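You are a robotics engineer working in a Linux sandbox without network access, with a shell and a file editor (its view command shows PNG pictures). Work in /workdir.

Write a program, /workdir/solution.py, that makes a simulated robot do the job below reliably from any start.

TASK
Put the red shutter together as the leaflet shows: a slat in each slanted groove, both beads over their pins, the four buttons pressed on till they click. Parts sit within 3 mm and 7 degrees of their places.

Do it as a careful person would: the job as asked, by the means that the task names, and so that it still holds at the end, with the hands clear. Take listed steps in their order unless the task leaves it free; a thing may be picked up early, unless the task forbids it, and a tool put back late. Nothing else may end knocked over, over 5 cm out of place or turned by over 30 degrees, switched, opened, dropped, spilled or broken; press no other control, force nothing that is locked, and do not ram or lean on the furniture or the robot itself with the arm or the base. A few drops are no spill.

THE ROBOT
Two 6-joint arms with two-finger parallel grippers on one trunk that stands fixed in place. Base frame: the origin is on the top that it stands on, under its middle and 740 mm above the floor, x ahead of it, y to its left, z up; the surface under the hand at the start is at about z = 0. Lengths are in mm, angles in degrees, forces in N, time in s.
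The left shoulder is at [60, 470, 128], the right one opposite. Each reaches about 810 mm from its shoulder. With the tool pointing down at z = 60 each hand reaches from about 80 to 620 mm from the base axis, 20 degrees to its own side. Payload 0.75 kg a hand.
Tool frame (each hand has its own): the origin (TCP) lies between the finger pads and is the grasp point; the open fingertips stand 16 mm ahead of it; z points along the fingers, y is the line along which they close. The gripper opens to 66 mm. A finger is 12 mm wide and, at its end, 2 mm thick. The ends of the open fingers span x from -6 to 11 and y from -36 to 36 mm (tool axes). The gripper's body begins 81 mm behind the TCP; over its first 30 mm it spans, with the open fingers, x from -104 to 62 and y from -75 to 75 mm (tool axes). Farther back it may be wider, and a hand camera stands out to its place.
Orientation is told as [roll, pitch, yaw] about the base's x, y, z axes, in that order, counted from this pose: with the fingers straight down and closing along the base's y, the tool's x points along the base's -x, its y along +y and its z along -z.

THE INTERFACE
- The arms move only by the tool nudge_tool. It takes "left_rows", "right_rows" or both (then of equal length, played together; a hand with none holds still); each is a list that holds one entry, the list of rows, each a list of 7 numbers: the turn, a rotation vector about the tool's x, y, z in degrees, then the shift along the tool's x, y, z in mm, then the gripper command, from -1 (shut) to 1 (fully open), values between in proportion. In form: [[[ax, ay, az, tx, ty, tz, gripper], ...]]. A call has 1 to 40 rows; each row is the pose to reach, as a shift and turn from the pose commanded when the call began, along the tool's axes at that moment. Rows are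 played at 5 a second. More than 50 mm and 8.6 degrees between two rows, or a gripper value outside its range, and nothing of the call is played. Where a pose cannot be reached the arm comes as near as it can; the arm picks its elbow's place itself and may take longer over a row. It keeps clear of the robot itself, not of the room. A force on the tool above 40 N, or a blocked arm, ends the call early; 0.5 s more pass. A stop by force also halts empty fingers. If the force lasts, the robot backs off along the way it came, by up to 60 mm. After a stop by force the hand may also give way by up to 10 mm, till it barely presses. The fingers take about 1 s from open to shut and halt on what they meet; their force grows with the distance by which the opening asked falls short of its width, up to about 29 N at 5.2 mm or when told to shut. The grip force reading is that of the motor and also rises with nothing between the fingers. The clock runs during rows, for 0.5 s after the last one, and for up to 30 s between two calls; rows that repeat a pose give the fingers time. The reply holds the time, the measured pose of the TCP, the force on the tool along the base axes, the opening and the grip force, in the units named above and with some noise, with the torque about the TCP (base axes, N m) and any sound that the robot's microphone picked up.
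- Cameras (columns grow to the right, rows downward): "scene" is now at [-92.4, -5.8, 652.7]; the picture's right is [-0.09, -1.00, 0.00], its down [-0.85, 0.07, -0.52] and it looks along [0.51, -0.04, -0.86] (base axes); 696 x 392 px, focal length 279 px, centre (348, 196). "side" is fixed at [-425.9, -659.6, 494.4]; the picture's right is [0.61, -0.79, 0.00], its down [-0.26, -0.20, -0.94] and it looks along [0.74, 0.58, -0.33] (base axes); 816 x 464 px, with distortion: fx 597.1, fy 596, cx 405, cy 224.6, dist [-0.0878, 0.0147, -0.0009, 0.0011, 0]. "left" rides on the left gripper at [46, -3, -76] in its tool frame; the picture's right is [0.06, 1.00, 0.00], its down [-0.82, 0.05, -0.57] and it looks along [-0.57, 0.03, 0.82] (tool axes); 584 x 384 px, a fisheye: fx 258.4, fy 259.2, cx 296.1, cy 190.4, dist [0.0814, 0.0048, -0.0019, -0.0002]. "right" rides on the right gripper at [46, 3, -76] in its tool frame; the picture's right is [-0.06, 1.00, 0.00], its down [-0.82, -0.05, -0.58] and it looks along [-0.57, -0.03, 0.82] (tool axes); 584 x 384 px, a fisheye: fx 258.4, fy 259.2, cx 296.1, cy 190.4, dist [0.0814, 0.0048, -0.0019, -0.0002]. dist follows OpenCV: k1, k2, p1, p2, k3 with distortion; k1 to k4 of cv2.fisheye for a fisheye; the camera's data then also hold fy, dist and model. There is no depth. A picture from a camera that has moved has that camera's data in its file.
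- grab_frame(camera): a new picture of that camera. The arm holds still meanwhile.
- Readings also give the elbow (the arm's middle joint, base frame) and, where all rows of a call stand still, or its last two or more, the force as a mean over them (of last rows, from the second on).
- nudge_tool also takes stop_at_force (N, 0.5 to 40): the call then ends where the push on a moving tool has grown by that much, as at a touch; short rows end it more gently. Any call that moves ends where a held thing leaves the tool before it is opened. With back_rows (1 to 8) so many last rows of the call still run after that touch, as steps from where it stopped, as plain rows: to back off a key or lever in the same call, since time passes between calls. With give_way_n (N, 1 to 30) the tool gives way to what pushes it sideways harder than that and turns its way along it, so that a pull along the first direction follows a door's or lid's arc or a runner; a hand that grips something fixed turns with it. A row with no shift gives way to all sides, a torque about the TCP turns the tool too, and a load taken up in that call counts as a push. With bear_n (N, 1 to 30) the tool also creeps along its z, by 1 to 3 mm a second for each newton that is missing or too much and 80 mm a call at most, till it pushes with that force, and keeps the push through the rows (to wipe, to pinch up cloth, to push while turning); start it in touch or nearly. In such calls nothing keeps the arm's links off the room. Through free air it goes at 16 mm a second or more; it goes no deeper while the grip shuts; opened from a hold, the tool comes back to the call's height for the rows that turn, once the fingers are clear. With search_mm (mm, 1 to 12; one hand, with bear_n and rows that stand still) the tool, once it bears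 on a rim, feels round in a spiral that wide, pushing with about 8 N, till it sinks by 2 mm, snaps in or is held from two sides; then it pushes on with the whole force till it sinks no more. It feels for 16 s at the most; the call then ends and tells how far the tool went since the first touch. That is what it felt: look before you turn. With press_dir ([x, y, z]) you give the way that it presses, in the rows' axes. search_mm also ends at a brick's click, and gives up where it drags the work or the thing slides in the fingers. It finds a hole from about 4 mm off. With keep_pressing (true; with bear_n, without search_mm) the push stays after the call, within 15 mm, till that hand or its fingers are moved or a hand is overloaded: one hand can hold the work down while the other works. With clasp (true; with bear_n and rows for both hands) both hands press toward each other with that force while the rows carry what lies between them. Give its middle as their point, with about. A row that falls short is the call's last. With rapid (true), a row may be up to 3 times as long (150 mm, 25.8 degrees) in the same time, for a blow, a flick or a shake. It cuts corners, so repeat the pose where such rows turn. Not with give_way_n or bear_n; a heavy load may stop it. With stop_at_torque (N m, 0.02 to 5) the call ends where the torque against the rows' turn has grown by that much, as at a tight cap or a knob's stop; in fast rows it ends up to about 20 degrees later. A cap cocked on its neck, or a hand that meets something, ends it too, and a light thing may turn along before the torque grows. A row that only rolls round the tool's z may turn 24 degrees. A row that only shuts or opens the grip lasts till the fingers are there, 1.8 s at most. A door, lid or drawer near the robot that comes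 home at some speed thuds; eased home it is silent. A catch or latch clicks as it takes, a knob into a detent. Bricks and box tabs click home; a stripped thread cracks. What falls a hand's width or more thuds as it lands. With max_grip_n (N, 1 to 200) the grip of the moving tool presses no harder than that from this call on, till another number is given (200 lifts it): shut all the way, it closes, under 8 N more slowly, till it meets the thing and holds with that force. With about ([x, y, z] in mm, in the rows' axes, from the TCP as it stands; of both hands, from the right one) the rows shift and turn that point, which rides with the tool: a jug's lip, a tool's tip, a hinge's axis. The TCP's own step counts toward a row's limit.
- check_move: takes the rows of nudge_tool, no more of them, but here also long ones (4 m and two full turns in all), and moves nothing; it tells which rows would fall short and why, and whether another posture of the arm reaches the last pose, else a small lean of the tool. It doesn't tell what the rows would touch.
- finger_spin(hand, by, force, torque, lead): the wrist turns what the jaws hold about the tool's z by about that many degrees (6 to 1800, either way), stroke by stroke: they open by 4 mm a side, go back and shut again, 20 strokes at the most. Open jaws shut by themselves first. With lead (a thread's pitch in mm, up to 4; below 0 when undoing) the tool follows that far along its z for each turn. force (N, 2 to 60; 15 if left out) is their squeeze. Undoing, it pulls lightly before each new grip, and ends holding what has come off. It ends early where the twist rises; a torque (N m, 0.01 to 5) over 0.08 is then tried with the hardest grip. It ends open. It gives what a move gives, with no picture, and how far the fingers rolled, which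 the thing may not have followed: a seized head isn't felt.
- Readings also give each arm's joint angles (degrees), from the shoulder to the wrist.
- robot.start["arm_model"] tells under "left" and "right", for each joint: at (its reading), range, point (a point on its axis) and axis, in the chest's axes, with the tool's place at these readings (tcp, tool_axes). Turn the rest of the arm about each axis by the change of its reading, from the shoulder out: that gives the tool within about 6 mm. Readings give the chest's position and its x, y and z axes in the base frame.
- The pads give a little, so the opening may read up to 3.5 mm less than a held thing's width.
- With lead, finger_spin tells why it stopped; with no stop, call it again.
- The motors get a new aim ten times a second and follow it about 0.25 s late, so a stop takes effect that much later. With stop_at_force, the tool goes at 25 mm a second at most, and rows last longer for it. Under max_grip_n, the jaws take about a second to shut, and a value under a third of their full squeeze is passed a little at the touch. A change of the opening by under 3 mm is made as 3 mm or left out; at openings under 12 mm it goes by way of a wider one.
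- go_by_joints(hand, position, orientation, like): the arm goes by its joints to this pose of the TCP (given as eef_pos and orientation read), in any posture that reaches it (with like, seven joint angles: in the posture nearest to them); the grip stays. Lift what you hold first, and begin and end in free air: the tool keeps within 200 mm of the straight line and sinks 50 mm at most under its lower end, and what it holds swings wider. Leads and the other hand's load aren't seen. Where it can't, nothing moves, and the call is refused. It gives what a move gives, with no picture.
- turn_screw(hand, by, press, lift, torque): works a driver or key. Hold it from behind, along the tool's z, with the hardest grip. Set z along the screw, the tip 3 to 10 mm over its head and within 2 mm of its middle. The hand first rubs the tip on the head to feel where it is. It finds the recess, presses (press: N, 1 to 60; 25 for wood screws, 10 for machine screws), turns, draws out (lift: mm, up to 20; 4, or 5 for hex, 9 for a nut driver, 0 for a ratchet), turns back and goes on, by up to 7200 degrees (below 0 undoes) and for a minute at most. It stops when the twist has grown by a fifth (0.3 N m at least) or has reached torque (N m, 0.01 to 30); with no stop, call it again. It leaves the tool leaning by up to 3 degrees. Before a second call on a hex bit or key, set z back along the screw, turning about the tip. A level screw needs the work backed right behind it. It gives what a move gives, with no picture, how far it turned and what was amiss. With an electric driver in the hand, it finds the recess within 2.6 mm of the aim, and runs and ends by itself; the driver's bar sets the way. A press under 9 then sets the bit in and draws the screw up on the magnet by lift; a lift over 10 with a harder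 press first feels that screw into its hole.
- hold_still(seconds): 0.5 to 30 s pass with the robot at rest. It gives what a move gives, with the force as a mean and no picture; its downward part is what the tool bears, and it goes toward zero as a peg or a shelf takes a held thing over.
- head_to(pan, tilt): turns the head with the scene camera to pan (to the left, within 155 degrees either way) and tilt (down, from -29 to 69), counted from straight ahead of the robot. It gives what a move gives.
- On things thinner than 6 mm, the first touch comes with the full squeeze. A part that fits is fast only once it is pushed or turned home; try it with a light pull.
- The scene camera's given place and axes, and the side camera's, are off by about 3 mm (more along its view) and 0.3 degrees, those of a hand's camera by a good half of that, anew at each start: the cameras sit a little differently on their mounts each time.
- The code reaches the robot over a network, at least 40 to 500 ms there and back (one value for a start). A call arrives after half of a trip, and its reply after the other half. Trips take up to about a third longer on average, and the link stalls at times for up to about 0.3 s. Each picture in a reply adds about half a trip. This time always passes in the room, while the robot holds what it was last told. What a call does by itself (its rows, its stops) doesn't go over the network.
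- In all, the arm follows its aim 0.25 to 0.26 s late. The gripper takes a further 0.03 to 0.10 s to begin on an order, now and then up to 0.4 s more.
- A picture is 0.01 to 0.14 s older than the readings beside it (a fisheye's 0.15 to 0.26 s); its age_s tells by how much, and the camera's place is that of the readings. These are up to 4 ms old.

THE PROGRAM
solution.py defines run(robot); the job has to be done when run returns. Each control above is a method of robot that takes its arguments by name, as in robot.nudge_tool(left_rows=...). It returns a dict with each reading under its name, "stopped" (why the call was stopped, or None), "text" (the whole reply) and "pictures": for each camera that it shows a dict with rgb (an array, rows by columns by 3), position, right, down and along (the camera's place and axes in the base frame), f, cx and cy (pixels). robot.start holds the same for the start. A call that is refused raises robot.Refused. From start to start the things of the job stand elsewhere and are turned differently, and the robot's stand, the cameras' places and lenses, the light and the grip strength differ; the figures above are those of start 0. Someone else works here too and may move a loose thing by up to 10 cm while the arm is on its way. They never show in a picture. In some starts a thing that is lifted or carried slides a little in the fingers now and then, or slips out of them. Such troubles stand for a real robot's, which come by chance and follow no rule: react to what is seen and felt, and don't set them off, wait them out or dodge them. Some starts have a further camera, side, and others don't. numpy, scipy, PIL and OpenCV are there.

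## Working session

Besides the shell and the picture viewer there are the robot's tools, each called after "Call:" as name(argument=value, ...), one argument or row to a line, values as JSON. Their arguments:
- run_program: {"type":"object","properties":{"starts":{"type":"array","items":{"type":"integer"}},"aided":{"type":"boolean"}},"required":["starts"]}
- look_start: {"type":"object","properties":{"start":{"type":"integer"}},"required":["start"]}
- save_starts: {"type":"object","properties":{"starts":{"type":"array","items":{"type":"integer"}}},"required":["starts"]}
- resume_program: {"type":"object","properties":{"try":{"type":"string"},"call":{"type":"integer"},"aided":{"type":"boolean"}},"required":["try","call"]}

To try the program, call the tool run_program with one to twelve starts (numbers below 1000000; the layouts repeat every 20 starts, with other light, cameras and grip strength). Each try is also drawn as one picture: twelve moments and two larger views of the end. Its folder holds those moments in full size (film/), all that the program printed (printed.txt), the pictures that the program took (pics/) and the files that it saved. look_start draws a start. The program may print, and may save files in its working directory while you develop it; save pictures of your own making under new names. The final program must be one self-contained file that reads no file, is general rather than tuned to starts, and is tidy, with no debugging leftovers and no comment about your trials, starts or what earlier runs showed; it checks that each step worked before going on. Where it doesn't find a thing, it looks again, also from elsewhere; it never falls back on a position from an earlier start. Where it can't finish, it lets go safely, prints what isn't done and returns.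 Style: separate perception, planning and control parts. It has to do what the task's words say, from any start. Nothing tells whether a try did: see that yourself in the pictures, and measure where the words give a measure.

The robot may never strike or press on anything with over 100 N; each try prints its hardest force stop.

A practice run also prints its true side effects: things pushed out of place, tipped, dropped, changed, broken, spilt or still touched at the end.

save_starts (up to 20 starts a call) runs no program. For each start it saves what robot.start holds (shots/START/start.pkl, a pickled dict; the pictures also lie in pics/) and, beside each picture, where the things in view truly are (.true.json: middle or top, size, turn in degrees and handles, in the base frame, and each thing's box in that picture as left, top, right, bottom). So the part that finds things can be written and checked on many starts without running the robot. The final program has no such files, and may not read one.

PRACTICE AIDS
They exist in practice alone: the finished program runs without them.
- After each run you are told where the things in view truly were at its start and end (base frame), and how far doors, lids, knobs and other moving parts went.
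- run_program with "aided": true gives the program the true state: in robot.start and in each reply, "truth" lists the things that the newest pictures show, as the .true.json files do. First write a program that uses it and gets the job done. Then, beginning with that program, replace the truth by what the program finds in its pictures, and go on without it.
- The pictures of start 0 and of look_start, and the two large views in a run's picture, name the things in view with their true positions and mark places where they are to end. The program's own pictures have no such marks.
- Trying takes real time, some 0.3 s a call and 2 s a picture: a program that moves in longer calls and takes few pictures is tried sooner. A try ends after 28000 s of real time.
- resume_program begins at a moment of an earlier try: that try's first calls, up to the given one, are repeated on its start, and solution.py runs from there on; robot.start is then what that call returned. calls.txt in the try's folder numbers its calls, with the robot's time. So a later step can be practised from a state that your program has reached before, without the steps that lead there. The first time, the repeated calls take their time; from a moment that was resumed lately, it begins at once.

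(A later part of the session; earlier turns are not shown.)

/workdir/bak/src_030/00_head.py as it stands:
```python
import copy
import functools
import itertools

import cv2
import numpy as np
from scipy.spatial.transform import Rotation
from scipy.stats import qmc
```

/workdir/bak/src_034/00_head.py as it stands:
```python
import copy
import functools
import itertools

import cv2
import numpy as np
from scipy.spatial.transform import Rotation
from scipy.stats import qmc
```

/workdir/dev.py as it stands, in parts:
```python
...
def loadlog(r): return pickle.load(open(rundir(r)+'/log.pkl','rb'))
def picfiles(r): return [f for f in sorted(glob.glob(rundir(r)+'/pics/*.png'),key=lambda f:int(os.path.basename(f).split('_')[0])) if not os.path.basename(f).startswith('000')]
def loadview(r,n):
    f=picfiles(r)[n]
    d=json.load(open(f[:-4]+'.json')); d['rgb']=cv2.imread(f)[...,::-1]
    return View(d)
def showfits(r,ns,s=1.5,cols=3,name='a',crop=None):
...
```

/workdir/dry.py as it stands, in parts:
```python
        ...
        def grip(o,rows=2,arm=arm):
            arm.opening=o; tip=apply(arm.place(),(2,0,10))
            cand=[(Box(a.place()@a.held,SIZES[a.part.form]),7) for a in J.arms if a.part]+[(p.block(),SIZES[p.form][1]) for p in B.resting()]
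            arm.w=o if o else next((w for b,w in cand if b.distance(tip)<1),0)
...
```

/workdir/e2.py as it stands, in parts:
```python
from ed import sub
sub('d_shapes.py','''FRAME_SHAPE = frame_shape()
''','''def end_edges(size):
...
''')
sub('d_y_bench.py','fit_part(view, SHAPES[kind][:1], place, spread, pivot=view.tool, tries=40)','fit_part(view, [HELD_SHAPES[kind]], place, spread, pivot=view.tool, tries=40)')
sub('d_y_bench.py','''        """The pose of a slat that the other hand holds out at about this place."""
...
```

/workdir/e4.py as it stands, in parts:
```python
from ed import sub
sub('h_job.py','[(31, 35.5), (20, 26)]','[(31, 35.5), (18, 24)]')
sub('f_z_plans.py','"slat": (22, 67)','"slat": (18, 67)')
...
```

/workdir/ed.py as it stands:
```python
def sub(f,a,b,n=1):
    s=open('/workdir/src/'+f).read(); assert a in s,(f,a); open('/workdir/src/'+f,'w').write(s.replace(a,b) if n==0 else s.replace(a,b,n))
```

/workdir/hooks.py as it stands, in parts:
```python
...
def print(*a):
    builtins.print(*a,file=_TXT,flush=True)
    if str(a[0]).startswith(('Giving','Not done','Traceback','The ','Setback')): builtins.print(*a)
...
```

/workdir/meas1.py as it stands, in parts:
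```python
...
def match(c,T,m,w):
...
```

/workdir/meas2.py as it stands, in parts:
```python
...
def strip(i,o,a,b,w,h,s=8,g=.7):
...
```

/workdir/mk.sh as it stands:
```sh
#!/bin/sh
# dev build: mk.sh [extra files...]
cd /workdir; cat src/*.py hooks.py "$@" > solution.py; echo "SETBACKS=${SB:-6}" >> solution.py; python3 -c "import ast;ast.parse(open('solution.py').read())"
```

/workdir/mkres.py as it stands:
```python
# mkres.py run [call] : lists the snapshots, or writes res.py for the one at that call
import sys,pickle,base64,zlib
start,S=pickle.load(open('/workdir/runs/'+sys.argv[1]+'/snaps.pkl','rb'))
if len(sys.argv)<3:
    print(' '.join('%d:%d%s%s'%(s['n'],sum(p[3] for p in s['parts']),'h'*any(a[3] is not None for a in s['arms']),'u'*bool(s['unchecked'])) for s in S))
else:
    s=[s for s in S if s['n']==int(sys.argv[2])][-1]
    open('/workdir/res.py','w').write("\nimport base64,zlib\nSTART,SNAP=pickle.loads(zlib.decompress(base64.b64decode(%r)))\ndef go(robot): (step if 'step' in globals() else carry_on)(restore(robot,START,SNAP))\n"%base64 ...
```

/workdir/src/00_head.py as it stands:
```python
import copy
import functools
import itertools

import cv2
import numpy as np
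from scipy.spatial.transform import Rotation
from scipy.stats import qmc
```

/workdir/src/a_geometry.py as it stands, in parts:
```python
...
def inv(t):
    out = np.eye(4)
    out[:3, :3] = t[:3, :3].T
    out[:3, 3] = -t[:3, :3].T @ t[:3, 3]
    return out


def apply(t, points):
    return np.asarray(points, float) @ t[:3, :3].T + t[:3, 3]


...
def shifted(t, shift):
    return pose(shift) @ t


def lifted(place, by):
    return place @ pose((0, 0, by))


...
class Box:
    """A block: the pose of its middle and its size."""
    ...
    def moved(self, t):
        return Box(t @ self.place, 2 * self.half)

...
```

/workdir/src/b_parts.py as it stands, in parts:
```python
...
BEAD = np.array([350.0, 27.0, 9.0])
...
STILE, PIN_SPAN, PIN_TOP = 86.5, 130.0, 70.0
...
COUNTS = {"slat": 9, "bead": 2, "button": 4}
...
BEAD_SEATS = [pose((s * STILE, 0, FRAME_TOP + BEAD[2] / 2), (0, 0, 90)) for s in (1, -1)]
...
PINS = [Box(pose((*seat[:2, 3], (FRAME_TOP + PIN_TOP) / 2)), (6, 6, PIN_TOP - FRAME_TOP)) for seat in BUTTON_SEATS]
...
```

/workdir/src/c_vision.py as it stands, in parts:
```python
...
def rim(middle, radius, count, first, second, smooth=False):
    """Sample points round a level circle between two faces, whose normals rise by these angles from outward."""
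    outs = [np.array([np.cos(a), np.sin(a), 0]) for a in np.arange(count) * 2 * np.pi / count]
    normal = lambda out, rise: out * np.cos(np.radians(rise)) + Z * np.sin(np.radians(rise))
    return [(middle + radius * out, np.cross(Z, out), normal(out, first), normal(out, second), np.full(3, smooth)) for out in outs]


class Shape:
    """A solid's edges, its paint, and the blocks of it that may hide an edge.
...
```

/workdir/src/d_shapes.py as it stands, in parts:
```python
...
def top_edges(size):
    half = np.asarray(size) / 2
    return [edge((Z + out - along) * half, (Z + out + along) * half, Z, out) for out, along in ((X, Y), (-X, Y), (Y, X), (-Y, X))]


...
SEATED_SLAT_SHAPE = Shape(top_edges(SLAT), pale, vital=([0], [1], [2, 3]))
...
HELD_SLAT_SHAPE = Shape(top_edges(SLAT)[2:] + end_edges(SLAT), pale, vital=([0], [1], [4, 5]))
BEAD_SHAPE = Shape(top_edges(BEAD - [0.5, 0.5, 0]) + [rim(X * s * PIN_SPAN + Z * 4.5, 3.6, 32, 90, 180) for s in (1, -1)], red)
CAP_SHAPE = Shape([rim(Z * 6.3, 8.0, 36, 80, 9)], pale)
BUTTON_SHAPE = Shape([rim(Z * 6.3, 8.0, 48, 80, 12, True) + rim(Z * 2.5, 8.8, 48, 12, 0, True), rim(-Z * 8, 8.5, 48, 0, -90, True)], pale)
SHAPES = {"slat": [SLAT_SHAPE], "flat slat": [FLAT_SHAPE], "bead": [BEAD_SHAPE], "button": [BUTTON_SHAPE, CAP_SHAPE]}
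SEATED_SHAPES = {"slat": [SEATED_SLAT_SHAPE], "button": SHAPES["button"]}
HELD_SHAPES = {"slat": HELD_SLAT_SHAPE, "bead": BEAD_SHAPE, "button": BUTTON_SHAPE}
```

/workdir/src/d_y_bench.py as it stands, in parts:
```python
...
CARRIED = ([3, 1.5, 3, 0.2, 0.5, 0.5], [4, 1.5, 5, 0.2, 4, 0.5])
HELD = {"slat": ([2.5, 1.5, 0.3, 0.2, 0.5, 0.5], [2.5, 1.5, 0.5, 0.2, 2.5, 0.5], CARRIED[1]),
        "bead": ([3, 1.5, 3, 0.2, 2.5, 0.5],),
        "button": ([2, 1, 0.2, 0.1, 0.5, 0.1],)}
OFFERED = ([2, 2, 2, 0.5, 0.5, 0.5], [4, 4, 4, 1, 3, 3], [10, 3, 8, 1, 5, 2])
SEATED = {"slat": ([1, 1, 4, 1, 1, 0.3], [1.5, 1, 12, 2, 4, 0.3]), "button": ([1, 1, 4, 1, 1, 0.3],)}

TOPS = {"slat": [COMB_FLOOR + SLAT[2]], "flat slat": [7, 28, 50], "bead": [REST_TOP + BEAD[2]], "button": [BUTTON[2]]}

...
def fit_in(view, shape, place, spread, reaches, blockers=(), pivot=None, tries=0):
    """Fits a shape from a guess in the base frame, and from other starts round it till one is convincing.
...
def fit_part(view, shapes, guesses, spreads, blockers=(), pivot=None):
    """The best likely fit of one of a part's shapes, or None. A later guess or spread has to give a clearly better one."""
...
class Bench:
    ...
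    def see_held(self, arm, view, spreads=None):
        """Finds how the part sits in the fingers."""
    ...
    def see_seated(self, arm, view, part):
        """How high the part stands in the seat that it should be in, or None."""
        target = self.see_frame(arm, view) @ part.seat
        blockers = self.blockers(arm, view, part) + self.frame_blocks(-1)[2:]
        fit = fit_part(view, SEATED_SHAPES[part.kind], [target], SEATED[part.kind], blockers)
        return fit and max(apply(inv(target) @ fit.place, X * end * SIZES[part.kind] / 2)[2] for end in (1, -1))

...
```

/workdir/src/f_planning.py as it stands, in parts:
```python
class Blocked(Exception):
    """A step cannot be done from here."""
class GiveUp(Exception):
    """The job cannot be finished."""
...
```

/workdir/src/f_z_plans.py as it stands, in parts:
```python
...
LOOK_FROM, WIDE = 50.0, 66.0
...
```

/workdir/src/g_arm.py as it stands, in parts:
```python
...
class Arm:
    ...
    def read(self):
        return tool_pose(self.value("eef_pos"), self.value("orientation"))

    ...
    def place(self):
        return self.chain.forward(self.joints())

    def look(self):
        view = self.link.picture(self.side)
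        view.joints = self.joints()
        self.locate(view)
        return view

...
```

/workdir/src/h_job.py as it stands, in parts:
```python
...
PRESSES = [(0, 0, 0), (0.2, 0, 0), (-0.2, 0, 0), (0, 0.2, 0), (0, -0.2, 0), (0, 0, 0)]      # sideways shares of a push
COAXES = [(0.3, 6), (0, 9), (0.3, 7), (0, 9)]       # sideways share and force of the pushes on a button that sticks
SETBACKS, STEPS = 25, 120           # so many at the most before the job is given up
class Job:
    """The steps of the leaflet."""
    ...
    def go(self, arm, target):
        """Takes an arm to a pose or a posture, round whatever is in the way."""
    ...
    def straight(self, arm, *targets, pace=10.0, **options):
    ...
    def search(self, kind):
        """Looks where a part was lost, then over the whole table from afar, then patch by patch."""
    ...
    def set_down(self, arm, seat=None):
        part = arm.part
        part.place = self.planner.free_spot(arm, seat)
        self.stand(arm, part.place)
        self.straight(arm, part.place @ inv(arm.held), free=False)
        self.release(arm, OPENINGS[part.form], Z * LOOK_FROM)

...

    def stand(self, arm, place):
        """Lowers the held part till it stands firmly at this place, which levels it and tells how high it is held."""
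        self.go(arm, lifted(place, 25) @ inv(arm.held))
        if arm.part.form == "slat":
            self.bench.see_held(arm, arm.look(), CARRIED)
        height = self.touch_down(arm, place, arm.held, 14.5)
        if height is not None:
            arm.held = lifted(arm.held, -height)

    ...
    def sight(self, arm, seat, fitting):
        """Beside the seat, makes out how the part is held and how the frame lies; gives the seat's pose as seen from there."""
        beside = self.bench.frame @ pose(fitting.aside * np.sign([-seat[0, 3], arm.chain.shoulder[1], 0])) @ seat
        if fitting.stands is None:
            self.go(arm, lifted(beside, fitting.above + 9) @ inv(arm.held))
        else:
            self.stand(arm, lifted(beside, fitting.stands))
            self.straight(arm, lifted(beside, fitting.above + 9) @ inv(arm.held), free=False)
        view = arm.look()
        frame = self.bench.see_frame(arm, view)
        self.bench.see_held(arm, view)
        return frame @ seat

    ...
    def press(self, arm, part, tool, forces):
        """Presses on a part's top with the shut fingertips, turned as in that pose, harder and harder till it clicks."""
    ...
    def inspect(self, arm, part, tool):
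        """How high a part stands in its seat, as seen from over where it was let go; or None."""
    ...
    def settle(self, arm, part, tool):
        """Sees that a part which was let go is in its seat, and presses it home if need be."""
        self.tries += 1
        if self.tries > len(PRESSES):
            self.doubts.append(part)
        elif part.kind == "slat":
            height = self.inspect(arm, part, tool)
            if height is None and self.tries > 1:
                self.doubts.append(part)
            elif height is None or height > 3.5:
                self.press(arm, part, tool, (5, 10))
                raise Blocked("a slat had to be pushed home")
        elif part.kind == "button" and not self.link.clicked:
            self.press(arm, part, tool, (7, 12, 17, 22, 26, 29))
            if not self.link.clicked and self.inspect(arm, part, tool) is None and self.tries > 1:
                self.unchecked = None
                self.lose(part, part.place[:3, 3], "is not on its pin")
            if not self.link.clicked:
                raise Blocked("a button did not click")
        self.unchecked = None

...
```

View /workdir/v/a.png

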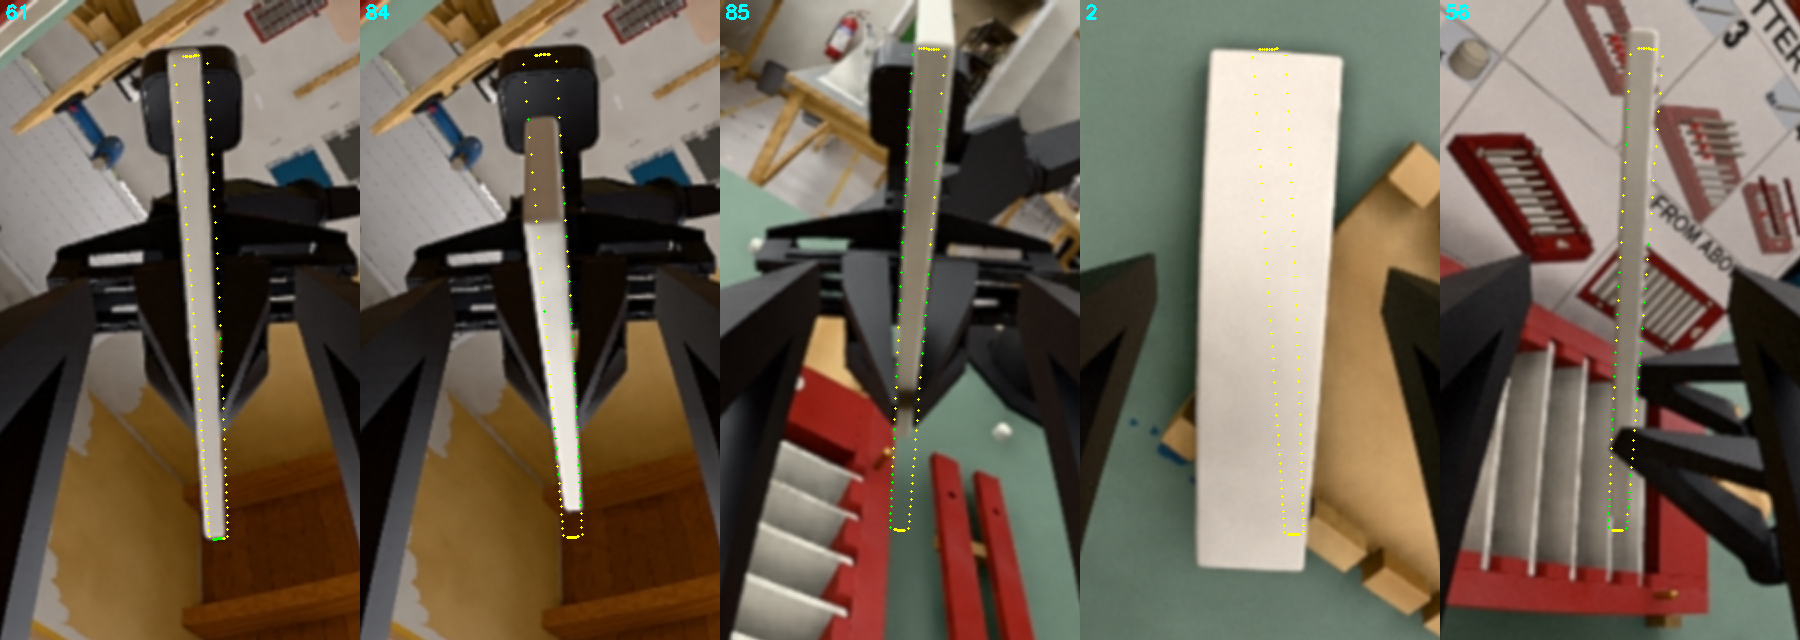

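```bash
cd /workdir && for d in runs/030* runs/034*; do awk -v d=$d '/held d/{prev=$0; next} /stand d/{ if (prev ~ /NOFIT/ && k!="button") print d, prev } {prev=""} /TAKE/{k=$4}' $d/log.txt; done | cut -c1-130 | grep -v 034_start56; echo; grep -c NOFIT runs/034*/log.txt; grep -B3 -A6 "pushed home" runs/034_start59/log.txt | cut -c1-150; grep -h "MISS" runs/034*/log.txt | wc -l; grep -h -B1 -A3 coax runs/034*/log.txt | grep -c coax
```

```text
runs/034_start52/log.txt:0
runs/034_start53/log.txt:1
runs/034_start54/log.txt:0
runs/034_start55/log.txt:0
runs/034_start56/log.txt:51
runs/034_start57/log.txt:1
runs/034_start58/log.txt:0
runs/034_start59/log.txt:0
runs/034_start60/log.txt:0
runs/034_start61/log.txt:0
runs/034_start62/log.txt:1
runs/034_start63/log.txt:0
   p69 seated 9.1 279/0.92 67/0.93
   push 5.0 [391.5, 132.2, 64.3] [10.8, -15.8, 1.1]
   push 10.0 [391.5, 132.8, 64.4] [10.8, -19.5, 5.0]
Setback: a slat had to be pushed home.
   p70 seated -1.0 280/0.92 63/0.97
c282 p70 TAKE slat [390. 290.  24.] -> [  0. 156.  32.] left 0 t=683
   p72 held d [ 0.3 -0.   0.3  0.  -0.  -0.1] 80/0.94 
   stand d -0.9 calls 4 F [3.9, -6.3, 12.3]
   p73 held d [-0.1  0.   0.4  0.   0.4 -0.1] 83/0.98 
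   above [-0.6  0.5 46.8  0.   0.1 -0.3] left
14
13
```

```bash
cd /workdir && python3 - <<'EOF'
from ed import sub
sub('h_job.py','''    def stand(self, arm, place):
        """Lowers the held part till it stands firmly at this place, which levels it and tells how high it is held."""
        self.go(arm, lifted(place, 25) @ inv(arm.held))
        if arm.part.form == "slat":
            self.bench.see_held(arm, arm.look(), CARRIED)
''','''    def hover(self, arm, place):
        """Brings the held part over this place. Tells whether it is fit to be stood there; a slat is looked at for that."""
        self.go(arm, lifted(place, 25) @ inv(arm.held))
        return arm.part.form != "slat" or self.bench.see_held(arm, arm.look(), CARRIED)

    def stand(self, arm, place):
        """Lowers the held part till it stands firmly at this place, which levels it and tells how high it is held."""
''')
sub('h_job.py','''        self.stand(arm, part.place)
''','''        self.hover(arm, part.place)
        self.stand(arm, part.place)
''')
sub('h_job.py','''        else:
            self.stand(arm, lifted(beside, fitting.stands))
            self.straight(arm, lifted(beside, fitting.above + 9) @ inv(arm.held), free=False)
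''','''        elif self.hover(arm, lifted(beside, fitting.stands)):
            self.stand(arm, lifted(beside, fitting.stands))
            self.straight(arm, lifted(beside, fitting.above + 9) @ inv(arm.held), free=False)
        else:
            self.tries, self.misses = fitting.tries, self.misses + 2
            raise Blocked(f"a {arm.part.kind} is not seen to sit well in the fingers")
''')
EOF
python3 mkres.py 034_start56 | tr ' ' '\n' | sed -n 22,34p | tr '\n' ' '
```

```text
218:6u 220:6 227:6h 235:6h 248:7u 250:7 257:7h 272:8u 274:8 282:8h 295:8h 308:8h 320:8h 
```

```bash
cd /workdir && cat > exp18.py <<'EOF'

for k in ('bead','button'): COUNTS[k]=COUNTS[k]
_advance=Job.advance
def advance(J,kind):
    if kind!='slat' and not J.unchecked: raise GiveUp('slats done')
    _advance(J,kind)
Job.advance=advance
EOF
python3 mkres.py 034_start56 282 && SB=14 ./mk.sh res.py exp18.py
```

```text
(no output)
```

Call:
resume_program(
  try="034_start56",
  call=282,
)

```text
start 56: the program ran to its end; ended at 807 s after 34 calls; force stops 0; side effects: none; picture: runs/035_start56/film.png
truly, at the start (base frame, mm): shutter slat middle [451.0, 407.0, 24.0], turned -90.0 degrees; shutter slat middle [450.0, 374.0, 24.0], turned -90.0 degrees; shutter slat middle [450.0, 340.0, 24.0], turned -90.0 degrees; shutter slat middle [449.0, 306.0, 24.0], turned -90.0 degrees; shutter slat middle [449.0, 272.0, 24.0], turned -90.0 degrees; shutter slat middle [356.0, -237.0, 24.0], turned -90.0 degrees; shutter slat middle [353.0, -271.0, 24.0], turned -90.0 degrees; shutter slat middle [351.0, -305.0, 24.0], turned -90.0 degrees; shutter slat middle [348.0, -339.0, 24.0], turned -90.0 degrees; cover bead middle [156.0, -26.0, 17.0], turned -85.0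 degrees; cover bead middle [205.0, -22.0, 17.0], turned -85.0 degrees; wooden button middle [140.0, 206.0, 8.0], turned -92.0 degrees; wooden button middle [264.0, 454.0, 8.0], turned -168.0 degrees; wooden button middle [460.0, -400.0, 8.0], turned -31.0 degrees; wooden button middle [125.0, -303.0, 8.0], turned 171.0 degrees; red shutter frame middle [390.0, 20.0, 40.0], turned -90.0 degrees
truly, at the end (base frame, mm): shutter slat middle [390.0, 78.0, 32.0], turned -90.0 degrees; shutter slat middle [390.0, 44.0, 32.0], turned -90.0 degrees; shutter slat middle [390.0, 144.0, 32.0], turned 90.0 degrees; shutter slat middle [391.0, 111.0, 32.0], turned -90.0 degrees; shutter slat middle [391.0, 176.0, 32.0], turned 90.0 degrees; shutter slat middle [391.0, 11.0, 32.0], turned 90.0 degrees; shutter slat middle [390.0, -22.0, 32.0], turned 90.0 degrees; shutter slat middle [390.0, -54.0, 32.0], turned 90.0 degrees; shutter slat middle [390.0, -87.0, 32.0], turned 90.0 degrees; cover bead middle [156.0, -26.0, 17.0], turned -85.0 degrees; cover bead middle [205.0, -22.0, 17.0], turned -85.0 degrees; wooden button middle [140.0, 206.0, 8.0], turned -92.0 degrees; wooden button middle [264.0, 454.0, 8.0], turned -168.0 degrees; wooden button middle [460.0, -400.0, 8.0], turned -31.0 degrees; wooden button middle [125.0, -303.0, 8.0], turned 171.0 degrees; slat comb middle [352.0, -287.0, 9.0], turned -94.0 degrees
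Setback: a slat is not seen to sit well in the fingers.
Giving up: slats done.
Not done: 2 of 2 beads are not in place.
Not done: 4 of 4 buttons are not in place.
```

```bash
cd /workdir && cat runs/035_start56/log.txt | cut -c1-150; python3 mkres.py 034_start56 320 && SB=14 ./mk.sh res.py exp18.py
```

```text
   p0 held d [0. 0. 0. 0. 0. 0.] 51/0.74/0.00 62/0.85/0.00 NOFIT
Setback: a slat is not seen to sit well in the fingers.
c2 p0  PASS
   p1 offered [13.2  0.3 -1.   0.  -1.4  0.2] 87/0.73/0.00 102/1.00
c10 p1  PASS
   p2 offered [-2.  -0.3  6.1 -1.2 -0.9  0.2] 102/1.00
   p3 held d [-0.7 -0.3 -1.4  0.  -0.2  0.1] 77/0.89 80/0.93 
   stand d 6.3 calls 1 F [6.3, -11.3, 3.3]
   p4 held d [-0.1  0.4 -0.6 -0.2 -0.5 -0. ] 64/0.65/0.87 70/0.87/0.88 76/0.90 
   above [-0.2 -0.5 46.8 -0.1  0.3 -0.1] left
   p5 stage [ 0.4 -0.3 31.5  0.6 -2.5 -0.2] F [6.2, -9.6, -2.2] d [-0.7  0.2 -1.5 -0.5 -2.5  0.2] 69/0.90 67/0.89 66/0.88/0.89 
   p6 stage [ 0.8 -0.1 18.8  0.1 -0.3 -0. ] F [0.2, 0.2, 2.6] d [ 0.  -0.1 -0.   0.  -0.1  0.1] 65/0.89 65/0.89 69/0.91 
   last [ 0.8 -0.1 18.8  0.1 -0.3 -0. ] F [0.2, 0.2, 2.6]
   p7 seated -0.8 255/0.92 52/0.96
Giving up: slats done.
Not done: 2 of 2 beads are not in place.
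Not done: 4 of 4 buttons are not in place.
END real 127 cpu 21
```

Call:
resume_program(
  try="034_start56",
  call=320,
)

```text
start 56: the program ran to its end; ended at 966 s after 67 calls; force stops 0; side effects: none; picture: runs/036_start56/film.png
truly, at the start (base frame, mm): shutter slat middle [451.0, 407.0, 24.0], turned -90.0 degrees; shutter slat middle [450.0, 374.0, 24.0], turned -90.0 degrees; shutter slat middle [450.0, 340.0, 24.0], turned -90.0 degrees; shutter slat middle [449.0, 306.0, 24.0], turned -90.0 degrees; shutter slat middle [449.0, 272.0, 24.0], turned -90.0 degrees; shutter slat middle [356.0, -237.0, 24.0], turned -90.0 degrees; shutter slat middle [353.0, -271.0, 24.0], turned -90.0 degrees; shutter slat middle [351.0, -305.0, 24.0], turned -90.0 degrees; shutter slat middle [348.0, -339.0, 24.0], turned -90.0 degrees; cover bead middle [156.0, -26.0, 17.0], turned -85.0 degrees; cover bead middle [205.0, -22.0, 17.0], turned -85.0 degrees; wooden button middle [140.0, 206.0, 8.0], turned -92.0 degrees; wooden button middle [264.0, 454.0, 8.0], turned -168.0 degrees; wooden button middle [460.0, -400.0, 8.0], turned -31.0 degrees; wooden button middle [125.0, -303.0, 8.0], turned 171.0 degrees; red shutter frame middle [390.0, 20.0, 40.0], turned -90.0 degrees
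truly, at the end (base frame, mm): shutter slat middle [390.0, 78.0, 32.0], turned -90.0 degrees; shutter slat middle [390.0, 44.0, 32.0], turned -90.0 degrees; shutter slat middle [390.0, 143.0, 32.0], turned 90.0 degrees; shutter slat middle [391.0, 111.0, 32.0], turned -90.0 degrees; shutter slat middle [390.0, 176.0, 32.0], turned 90.0 degrees; shutter slat middle [391.0, 11.0, 32.0], turned 90.0 degrees; shutter slat middle [390.0, -22.0, 32.0], turned 90.0 degrees; shutter slat middle [390.0, -54.0, 32.0], turned 90.0 degrees; shutter slat middle [390.0, -87.0, 32.0], turned 90.0 degrees; cover bead middle [156.0, -26.0, 17.0], turned -85.0 degrees; cover bead middle [205.0, -22.0, 17.0], turned -85.0 degrees; wooden button middle [140.0, 206.0, 8.0], turned -92.0 degrees; wooden button middle [264.0, 454.0, 8.0], turned -168.0 degrees; wooden button middle [460.0, -400.0, 8.0], turned -31.0 degrees; wooden button middle [125.0, -303.0, 8.0], turned 171.0 degrees; slat comb middle [352.0, -287.0, 9.0], turned -94.0 degrees
Setback: a slat is not seen to sit well in the fingers.
Setback: a slat missed its seat.
Giving up: slats done.
Not done: 2 of 2 beads are not in place.
Not done: 4 of 4 buttons are not in place.
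```

```bash
cd /workdir && cat runs/036_start56/log.txt | cut -c1-150
```

```text
c0 p-1  PASS
   p0 offered NOFIT 59/0.62/0.00 54/0.71/0.00 56/0.73/0.00
c8 p0  PASS
   p1 offered NOFIT 54/0.52/0.00 54/0.52/0.00 54/0.68/0.00
   p2 held d [0. 0. 0. 0. 0. 0.] 32/0.41/0.00 40/0.66/0.00 NOFIT
Setback: a slat is not seen to sit well in the fingers.
c17 p2  SET DOWN
   p3 held d [0. 0. 0. 0. 0. 0.] 39/0.59/0.00 50/0.70/0.00 NOFIT
   stand d -3.8 calls 6 F [-2.9, 3.1, 21.7]
c28 p3 TAKE slat [260. 280.  18.] -> [  0. 156.  32.] left 0 t=887
   p6 held d [-6.6 -0.1  5.1 -0.   0.3  0.3] 77/0.92 
   stand d -0.5 calls 2 F [5.2, -11.1, 3.4]
   p7 held d [-0.1  0.   0.2 -0.   0.3 -0. ] 80/0.95 
   above [ 0.2 -0.7 47.4 -0.1 -0.1 -0.3] left
   p8 stage [-1.3 -0.4 39.6 -1.3 -0.2 -0. ] F [7.0, -11.3, 5.5] d [ 1.1 -0.2  0.5 -0.   0.6 -0. ] 58/0.80/0.84 59/0.81/0.85 62/0.84/0.89 
   MISS
Setback: a slat missed its seat.
   p9 held d [-0.3  0.3  4.8  0.   0.3 -0. ] 72/0.88/0.90 
   stand d -4.8 calls 3 F [2.6, -5.8, 4.5]
   p10 held d [-0.3  0.1  0.6 -0.   0.8 -0.3] 76/0.93 
   above [ 0.4  0.6 47.7  0.   0.1 -0.2] left
   p11 stage [ 1.9 -0.5 32.4 -0.1  0.5  0.1] F [6.0, -9.1, -0.8] d [-2.3 -0.   0.4  0.   0.4  0. ] 71/0.92 
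   p12 stage [ 1.1  0.4 18.6  0.   0.1  0.1] F [8.1, -11.2, -1.2] d [ 0.3 -0.1 -0.   0.  -0.1  0.1] 63/0.82 63/0.82 59/0.83 
   last [ 1.1  0.4 18.6  0.   0.1  0.1] F [8.1, -11.2, -1.2]
   p13 seated -1.3 254/0.93 52/0.95
Giving up: slats done.
Not done: 2 of 2 beads are not in place.
Not done: 4 of 4 buttons are not in place.
END real 174 cpu 28
```

```bash
cd /workdir && cp -r src bak/src_036 && python3 - <<'EOF'
import glob,re,collections
takes=collections.Counter()
for d in sorted(glob.glob('runs/0*')):
    import os
    f=d+'/log.txt' if os.path.exists(d+'/log.txt') else d+'/printed.txt'
    if not os.path.exists(f) or d[5:8] not in('015','016','017','018','019','020','021','024','026','030','034'): continue
    kind=None;n=0;c0=0
    for l in open(f):
        m=re.search(r'c(\d+) p-?\d+ TAKE (\w+)',l) or re.search(r'()TAKE (\w+)',l)
        if m: kind=m[2]; n+=1; takes[kind]+=1; c0=m[1]
        if 'left the tool' in l: print(d[5:],kind,'take no',n,'at',c0,l.strip()[:60])
print(takes)
EOF
```

```text
015_start4 slat take no 1 at 41 [46] nudge_tool stopped in row 8 (right hand): the held thin
015_start4 bead take no 11 at 269 [1318] nudge_tool stopped in row 7 (right hand): the held th
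016_start4 bead take no 1 at 41 [47] nudge_tool stopped in row 7 (right hand): the held thin
021_start15 slat take no 5 at 120 [127] nudge_tool stopped in row 1 (left hand): the held thin
021_start5 slat take no 6 at 156 [162] nudge_tool stopped in row 7 (left hand): the held thin
024_start21 slat take no 6 at 147 [153] nudge_tool stopped in row 9 (left hand): the held thin
024_start25 slat take no 2 at 55 [61] nudge_tool stopped in row 7 (right hand): the held thin
024_start25 slat take no 9 at 248 [253] nudge_tool stopped in row 9 (right hand): the held thi
024_start28 slat take no 4 at 96 [101] nudge_tool stopped in row 8 (right hand): the held thi
024_start33 slat take no 3 at 78 [83] nudge_tool stopped in row 8 (right hand): the held thin
030_start40 bead take no 10 at 286 [291] nudge_tool stopped in row 7 (left hand): the held thin
030_start40 bead take no 11 at 294 [299] nudge_tool stopped in row 6 (left hand): the held thin
030_start46 slat take no 2 at 67 [72] nudge_tool stopped in row 9 (right hand): the held thin
030_start46 slat take no 4 at 96 [103] nudge_tool stopped in row 8 (right hand): the held thi
034_start52 slat take no 5 at 150 [157] nudge_tool stopped in row 7 (left hand): the held thin
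034_start56 slat take no 5 at 141 [148] nudge_tool stopped in row 8 (left hand): the held thin
Counter({'slat': 519, 'button': 250, 'bead': 111})
```

```bash
cd /workdir && python3 mkres.py 034_start61 | tr ' ' '\n' | grep ":9\|:10\|:11" | tr '\n' ' ' && python3 - <<'EOF'
from ed import sub
sub('d_shapes.py','''SEATED_SHAPES = {"slat": [SEATED_SLAT_SHAPE], "button": SHAPES["button"]}''','''SEATED_SHAPES = {**SHAPES, "slat": [SEATED_SLAT_SHAPE]}''')
sub('d_y_bench.py','''SEATED = {"slat": ([1, 1, 4, 1, 1, 0.3], [1.5, 1, 12, 2, 4, 0.3]), "button": ([1, 1, 4, 1, 1, 0.3],)}''','''SEATED = {"slat": ([1, 1, 4, 1, 1, 0.3], [1.5, 1, 12, 2, 4, 0.3]),
          "bead": ([1, 1, 4, 1, 1, 0.3],),
          "button": ([1, 1, 4, 1, 1, 0.3],)}''')
EOF
cat > exp19.py <<'EOF'

_settle=Job.settle
def settle(J,arm,part,tool):
    if part.kind=='bead':
        for h in (45,90,25):
            J.go(arm,shifted(tool,Z*h)); arm.grip(WIDE); J.bench.see_seated(arm,arm.look(),part)
    _settle(J,arm,part,tool)
Job.settle=settle
_advance=Job.advance
def advance(J,kind):
    if kind=='button' and not J.unchecked: raise GiveUp('beads done')
    _advance(J,kind)
Job.advance=advance
EOF
```

```text
302:9u 304:9 310:9h 321:10u 321:10 328:10h 337:11u 337:11 348:11h 
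```

```bash
cd /workdir && python3 mkres.py 034_start61 310 && SB=14 ./mk.sh res.py exp19.py
```

```text
(no output)
```

Call:
resume_program(
  try="034_start61",
  call=310,
)

```text
start 61: the program ran to its end; ended at 827 s after 50 calls; force stops 0; side effects: none; picture: runs/037_start61/film.png
truly, at the start (base frame, mm): shutter slat middle [350.0, 309.0, 24.0], turned -90.0 degrees; shutter slat middle [361.0, 277.0, 24.0], turned -90.0 degrees; shutter slat middle [372.0, 245.0, 24.0], turned -90.0 degrees; shutter slat middle [383.0, 213.0, 24.0], turned -90.0 degrees; shutter slat middle [394.0, 181.0, 24.0], turned -90.0 degrees; shutter slat middle [334.0, -348.0, 24.0], turned -90.0 degrees; shutter slat middle [331.0, -382.0, 24.0], turned -90.0 degrees; shutter slat middle [327.0, -416.0, 24.0], turned -90.0 degrees; shutter slat middle [324.0, -450.0, 24.0], turned -90.0 degrees; cover bead middle [204.0, -100.0, 17.0], turned -92.0 degrees; cover bead middle [253.0, -101.0, 17.0], turned -92.0 degrees; wooden button middle [188.0, 369.0, 8.0], turned 33.0 degrees; wooden button middle [98.0, -47.0, 8.0], turned -123.0 degrees; wooden button middle [71.0, -302.0, 8.0], turned 179.0 degrees; wooden button middle [191.0, -504.0, 8.0], turned -10.0 degrees; red shutter frame middle [390.0, -80.0, 40.0], turned -90.0 degrees
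truly, at the end (base frame, mm): shutter slat middle [391.0, -56.0, 32.0], turned -90.0 degrees; shutter slat middle [391.0, -23.0, 32.0], turned -90.0 degrees; shutter slat middle [390.0, 10.0, 32.0], turned -90.0 degrees; shutter slat middle [390.0, 43.0, 32.0], turned -90.0 degrees; shutter slat middle [391.0, 76.0, 32.0], turned -90.0 degrees; shutter slat middle [391.0, -89.0, 32.0], turned 90.0 degrees; shutter slat middle [390.0, -122.0, 32.0], turned 90.0 degrees; shutter slat middle [390.0, -155.0, 32.0], turned 90.0 degrees; shutter slat middle [391.0, -188.0, 32.0], turned 90.0 degrees; cover bead middle [304.0, -79.0, 56.0], turned -90.0 degrees; cover bead middle [476.0, -80.0, 56.0], turned -90.0 degrees; wooden button middle [188.0, 369.0, 8.0], turned 33.0 degrees; wooden button middle [98.0, -47.0, 8.0], turned -123.0 degrees; wooden button middle [71.0, -302.0, 8.0], turned 179.0 degrees; wooden button middle [191.0, -504.0, 8.0], turned -10.0 degrees; slat comb middle [329.0, -398.0, 9.0], turned -95.0 degrees
Giving up: beads done.
Not done: 4 of 4 buttons are not in place.
```

```bash
cd /workdir && cat runs/037_start61/log.txt | cut -c1-150; python3 - <<'EOF'
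from dev import *
import re
ns=[int(x) for x in re.findall(r'p(\d+) seated',open('runs/037_start61/log.txt').read())]
F=picfiles('037_start61'); print(len(F),ns)
L=loadlog('037_start61'); last=max(l[1] for l in L if l[0]=='pic'); k=len(F)-1-last
import dev
_lv=dev.loadview; dev.loadview=lambda r,n:_lv(r,n+k)
dev.showfits('037_start61',ns,1,3)
EOF
```

```text
   p0 held d [-0.3 -1.  -0.6  0.   0.2  0.4] 190/0.91 191/0.92 178/0.85 192/0.91 171/0.79 164/0.71 
   above [ 0.4 -0.2 26.4 -0.  -0.1  0.1] right
   p1 stage [-0.7  0.9 13.5 -0.  -0.   0.1] F [0.3, 1.7, 2.7] d [ 0.4  0.1  0.   0.   0.1 -0. ] 185/0.92 184/0.92 162/0.80 176/0.87 160/0.79 154/0.71 
   p2 stage [-0.7  1.1  2.  -0.  -0.1  0.1] F [0.6, 0.9, 2.6] d [ 0.1 -0.   0.  -0.  -0.1 -0. ] 174/0.79 174/0.78 160/0.70 162/0.70 155/0.70 153/0.63 
   last [-0.7  1.1  2.  -0.  -0.1  0.1] F [0.6, 0.9, 2.6]
   p3 seated 1.7 243/0.89 178/0.75
   p4 seated 5.7 238/0.82 178/0.78
   p5 seated 1.4 216/0.89 181/0.79
c21 p5 TAKE bead [206. -98.  16.] -> [-86.   0.  56.] left 0 t=765
   p7 held d [-0.3  0.3  5.  -0.2  3.3 -0.1] 202/0.88 206/0.91 187/0.80 188/0.80 185/0.80 177/0.71 
   above [-0.6 -0.3 25.8 -0.   0.1  0. ] left
   p8 stage [-0.5  0.3 13.4 -0.1  0.1  0.1] F [1.4, -0.8, 2.6] d [ 0.3  0.  -0.4 -0.   0.1 -0. ] 195/0.82 190/0.79 179/0.75 175/0.72 168/0.70 177/0.71
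   p9 stage [ 0.1 -0.1  2.7 -0.1  0.1 -0. ] F [-0.2, -0.3, 6.1] d [0. 0. 0. 0. 0. 0.] 165/0.69 NOFIT
   last [ 0.1 -0.1  2.7 -0.1  0.1 -0. ] F [-0.2, -0.3, 6.1]
   p10 seated 1.5 181/0.76
   p11 seated 5.3 187/0.79
   p12 seated 1.7 181/0.78
Giving up: beads done.
Not done: 4 of 4 buttons are not in place.
END real 96 cpu 25
13 [3, 4, 5, 10, 11, 12]
```

View /workdir/v/a.png

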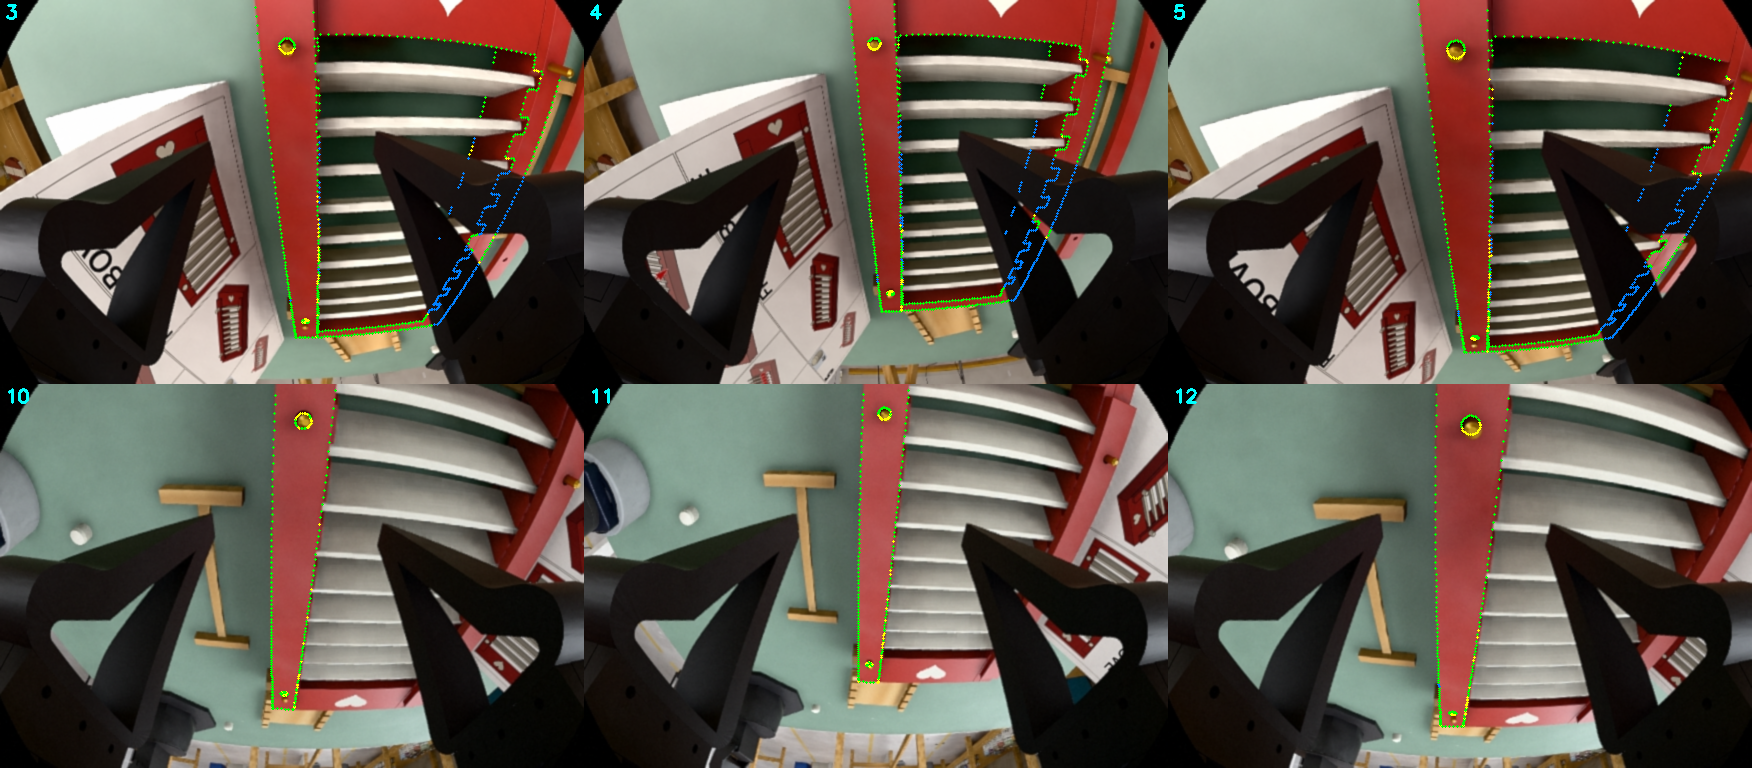

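```bash
cd /workdir && python3 - <<'EOF'
from ed import sub
sub('d_shapes.py','''SEATED_SHAPES = {**SHAPES, "slat": [SEATED_SLAT_SHAPE]}''','''SEATED_SHAPES = {"slat": [SEATED_SLAT_SHAPE], "bead": [SEATED_BEAD_SHAPE], "button": SHAPES["button"]}''')
sub('d_shapes.py','''CAP_SHAPE = Shape(''','''SEATED_BEAD_SHAPE = Shape(top_edges(BEAD - [0.5, 0.5, 0]), red)
CAP_SHAPE = Shape(''')
sub('h_job.py','''        elif part.kind == "slat":
            height = self.inspect(arm, part, tool)
            if height is None and self.tries > 1:
                self.doubts.append(part)
            elif height is None or height > 3.5:
                self.press(arm, part, tool, (5, 10))
                raise Blocked("a slat had to be pushed home")
        elif part.kind == "button" and not self.link.clicked:
''','''        elif part.kind in PROUD:
            height = self.inspect(arm, part, tool)
            if height is None and self.tries > 1:
                self.doubts.append(part)
            elif height is None or height > PROUD[part.kind]:
                self.press(arm, part, tool, (5, 10))
                raise Blocked(f"a {part.kind} had to be pushed home")
        elif not self.link.clicked:
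''')
sub('h_job.py','''COAXES = [''','''PROUD = {"slat": 3.5, "bead": 8}        # a part that is seen higher than this over its seat has stuck on its way
COAXES = [''')
EOF
python3 - <<'EOF'
from dev import *
r='037_start61'; L=loadlog(r)
for n in (3,4,5,10,11,12):
    l=next(l for l in L if l[0]=='fit' and l[1]==n and l[3]=='BEAD_SHAPE'); v=loadview(r,n); v.place=l[12]; bl=[Box(v.place@a,b) for a,b in l[8]]
    f=fit_part(v,[SEATED_BEAD_SHAPE],[l[-1]],SEATED['bead'],bl)
    print(n,f and (round(f.share,2),f.count,[apply(inv(l[-1])@f.place,X*e*175).round(1) for e in (1,-1)]))
# no bead there: the sight pictures
for n,s in ((0,0),(7,1)):
    l=next(l for l in L if l[0]=='fit' and l[1]==n and l[3]=='FRAME_SHAPE'); v=loadview(r,n); v.place=l[12]; bl=[Box(v.place@a,b) for a,b in l[8]]
    g=v.place@l[9]@BEAD_SEATS[s]; f=fit_in(v,SEATED_BEAD_SHAPE,g,SEATED['bead'][0],(14,10,7,5,3,2),bl,None,24); print('none',n,round(f.share,2),f.count)
# every last lowering picture of a bead in run 034, as a stand-in for the seated look
S=[]
for d in sorted(glob.glob('runs/034*')):
    r=os.path.basename(d); L=loadlog(r); ns=sorted({l[1] for l in L if l[0]=='fit' and l[3]=='BEAD_SHAPE' and l[7] is not None and list(l[5])==HELD['bead'][0]})
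    for n in ns[2::3]:
        l=next(l for l in L if l[0]=='fit' and l[1]==n); v=loadview(r,n); v.place=l[12]
        S.append(round(fit_in(v,SEATED_BEAD_SHAPE,l[-1],SEATED['bead'][0],(14,10,7,5,3,2),(),None,24).share,2))
print(sorted(map(float,S)))
EOF
```

```text
3 (np.float64(0.93), 150, [array([175. ,   1.9,   1.6]), array([-175. ,    0.4,    1.5])])
4 (np.float64(0.96), 145, [array([175.1,   1.7,   4.5]), array([-174.9,    0.5,    0.6])])
5 (np.float64(0.92), 143, [array([174.9,   1.5,  -0.2]), array([-175.1,    0.4,    1. ])])
10 (np.float64(0.93), 149, [array([175.1,  -0.8,   8.8]), array([-174.8,    0.1,    0.6])])
11 (np.float64(0.96), 157, [array([174.9,   0.2,   1.7]), array([-175.1,    0.4,    4. ])])
12 (np.float64(0.93), 149, [array([175.1,  -0.7,   7.4]), array([-174.8,   -0.2,   -0.3])])
none 0 0.73 77
none 7 0.79 69
[0.85, 0.85, 0.86, 0.87, 0.88, 0.88, 0.9, 0.9, 0.9, 0.91, 0.93, 0.94, 0.94, 0.94, 0.94, 0.94, 0.95, 0.96, 0.97, 0.98, 0.99, 0.99]
```

```bash
cd /workdir && python3 - <<'EOF'
from ed import sub
sub('d_shapes.py','''BEAD_SHAPE = Shape(top_edges(BEAD - [0.5, 0.5, 0]) + [rim(X * s * PIN_SPAN + Z * 4.5, 3.6, 32, 90, 180) for s in (1, -1)], red)
SEATED_BEAD_SHAPE = Shape(top_edges(BEAD - [0.5, 0.5, 0]), red)
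''','''BEAD_EDGES = top_edges(BEAD - [0.5, 0.5, 0]) + [rim(X * s * PIN_SPAN + Z * 4.5, 3.6, 32, 90, 180) for s in (1, -1)]
BEAD_SHAPE = Shape(BEAD_EDGES, red)
SEATED_BEAD_SHAPE = Shape(BEAD_EDGES, red, [pin.moved(inv(BEAD_SEATS[0])) for pin in PINS[:2]])
''')
EOF
cat > t61.py <<'EOF'
from dev import *
r='037_start61'; L=loadlog(r)
for n in (3,4,5,10,11,12):
    l=next(l for l in L if l[0]=='fit' and l[1]==n and l[3]=='BEAD_SHAPE'); v=loadview(r,n); v.place=l[12]; bl=[Box(v.place@a,b) for a,b in l[8]]
    f=fit_part(v,[SEATED_BEAD_SHAPE],[l[-1]],SEATED['bead'],bl)
    print(n,f and (round(f.share,2),f.count,[apply(inv(l[-1])@f.place,X*e*175).round(1) for e in (1,-1)]))
for n,s in ((0,0),(7,1)):
    l=next(l for l in L if l[0]=='fit' and l[1]==n and l[3]=='FRAME_SHAPE'); v=loadview(r,n); v.place=l[12]; bl=[Box(v.place@a,b) for a,b in l[8]]
    g=v.place@l[9]@BEAD_SEATS[s]; f=fit_in(v,SEATED_BEAD_SHAPE,g,SEATED['bead'][0],(14,10,7,5,3,2),bl,None,24); print('none',n,round(f.share,2),f.count)
S=[]
for d in sorted(glob.glob('runs/034*')):
    r=os.path.basename(d); L=loadlog(r); ns=sorted({l[1] for l in L if l[0]=='fit' and l[3]=='BEAD_SHAPE' and l[7] is not None and list(l[5])==HELD['bead'][0]})
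    for n in ns[2::3]:
        l=next(l for l in L if l[0]=='fit' and l[1]==n); v=loadview(r,n); v.place=l[12]
        S.append(round(fit_in(v,SEATED_BEAD_SHAPE,l[-1],SEATED['bead'][0],(14,10,7,5,3,2),(),None,24).share,2))
print(sorted(map(float,S)))
EOF
python3 t61.py
```

```text
3 (np.float64(0.83), 164, [array([173.8,   1.9,   2. ]), array([-176.2,    0.4,    1.7])])
4 (np.float64(0.8), 155, [array([175.7,   1.6,   4.1]), array([-174.3,    0.5,    0.5])])
5 (np.float64(0.88), 164, [array([173.6,   1.4,   0.3]), array([-176.4,    0.4,    0.7])])
10 (np.float64(0.8), 159, [array([174.7,  -0.8,   9.2]), array([-175.2,    0.1,    0.6])])
11 (np.float64(0.81), 167, [array([176.1,   0.2,   2.4]), array([-173.9,    0.3,    4.7])])
12 (np.float64(0.83), 164, [array([174.7,  -0.8,   7.6]), array([-175.2,   -0.2,   -0.7])])
none 0 0.59 62
none 7 0.59 45
[0.81, 0.81, 0.81, 0.81, 0.83, 0.84, 0.84, 0.84, 0.84, 0.85, 0.86, 0.86, 0.87, 0.87, 0.88, 0.88, 0.89, 0.89, 0.9, 0.9, 0.92, 0.94]
```

```bash
cd /workdir && python3 - <<'EOF'
from ed import sub
sub('h_job.py','"bead": 8}        #','"bead": 14}       #')
s=open('src/00_head.py').read()
open('src/00_head.py','w').write('''"""Puts the red shutter together: nine slats into their grooves, two beads over their pins, four buttons on till they click.

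perception  fits the outlines of the frame and the parts to the pictures, and keeps track of what lies where (Bench)
planning    chooses arms, grips and clear paths, on a model of the arms that the pictures correct (Planner)
control     moves the soft arms (Arm) and goes through the steps, checking each and making up for mishaps (Job)

Lengths are in mm, angles in degrees, forces in N. A pose is a 4 x 4 matrix, in the base frame unless told otherwise.
"""

'''+s)
EOF
cat src/*.py > /tmp/final.py && python3 - <<'EOF'
import ast,collections,re
src=open('/tmp/final.py').read(); t=ast.parse(src)
uses=collections.Counter()
for n in ast.walk(t):
    if isinstance(n,ast.Name) and isinstance(n.ctx,ast.Load): uses[n.id]+=1
    if isinstance(n,ast.Attribute) and isinstance(n.ctx,ast.Load): uses[n.attr]+=1
for n in ast.walk(t):
    if isinstance(n,(ast.FunctionDef,ast.ClassDef)) and not uses[n.name] and not n.name.startswith('__'): print('unused def',n.name)
    if isinstance(n,ast.Name) and isinstance(n.ctx,ast.Store) and not uses[n.id] and n.id!='_': print('unused name',n.id,n.lineno)
    if isinstance(n,ast.Attribute) and isinstance(n.ctx,ast.Store) and not uses[n.attr]: print('unused attr',n.attr,n.lineno)
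    if isinstance(n,ast.FunctionDef):
        loc={x.id for x in ast.walk(n) if isinstance(x,ast.Name) and isinstance(x.ctx,ast.Load)}
        for a in n.args.args:
            if a.arg not in loc and a.arg!='self': print('unused arg',n.name,a.arg)
        for x in ast.walk(n):
            if isinstance(x,ast.Name) and isinstance(x.ctx,ast.Store) and x.id not in loc and x.id!='_': print('unused local',n.name,x.id)
L=src.split('\n'); print(len(L),'lines; over 130:',[(i+1,len(l)) for i,l in enumerate(L) if len(l)>130]); print(sum(len(l)>120 for l in L))
for i,l in enumerate(L):
    if re.match(r'(class|def|@|# ====)',l):
        b=0
        while i-1-b>=0 and L[i-1-b]=='': b+=1
        if b!=2 and not L[i-1].startswith(('@','#')): print('blank',b,i+1,l[:40])
print([ (i+1) for i in range(len(L)-2) if L[i]==L[i+1]==L[i+2]==''])
EOF
```

```text
unused def run
unused def on_level
1801 lines; over 130: [(284, 131), (435, 138), (569, 132), (577, 134), (658, 131), (1096, 141), (1191, 132), (1196, 136), (1207, 132)]
37
blank 1 19 # ============================== geometr
blank 3 146 # ============================== the kit
blank 3 390 def frame_shape():
blank 1 440 class Plan:
blank 1 744 # ============================== plannin
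[143, 387]
```

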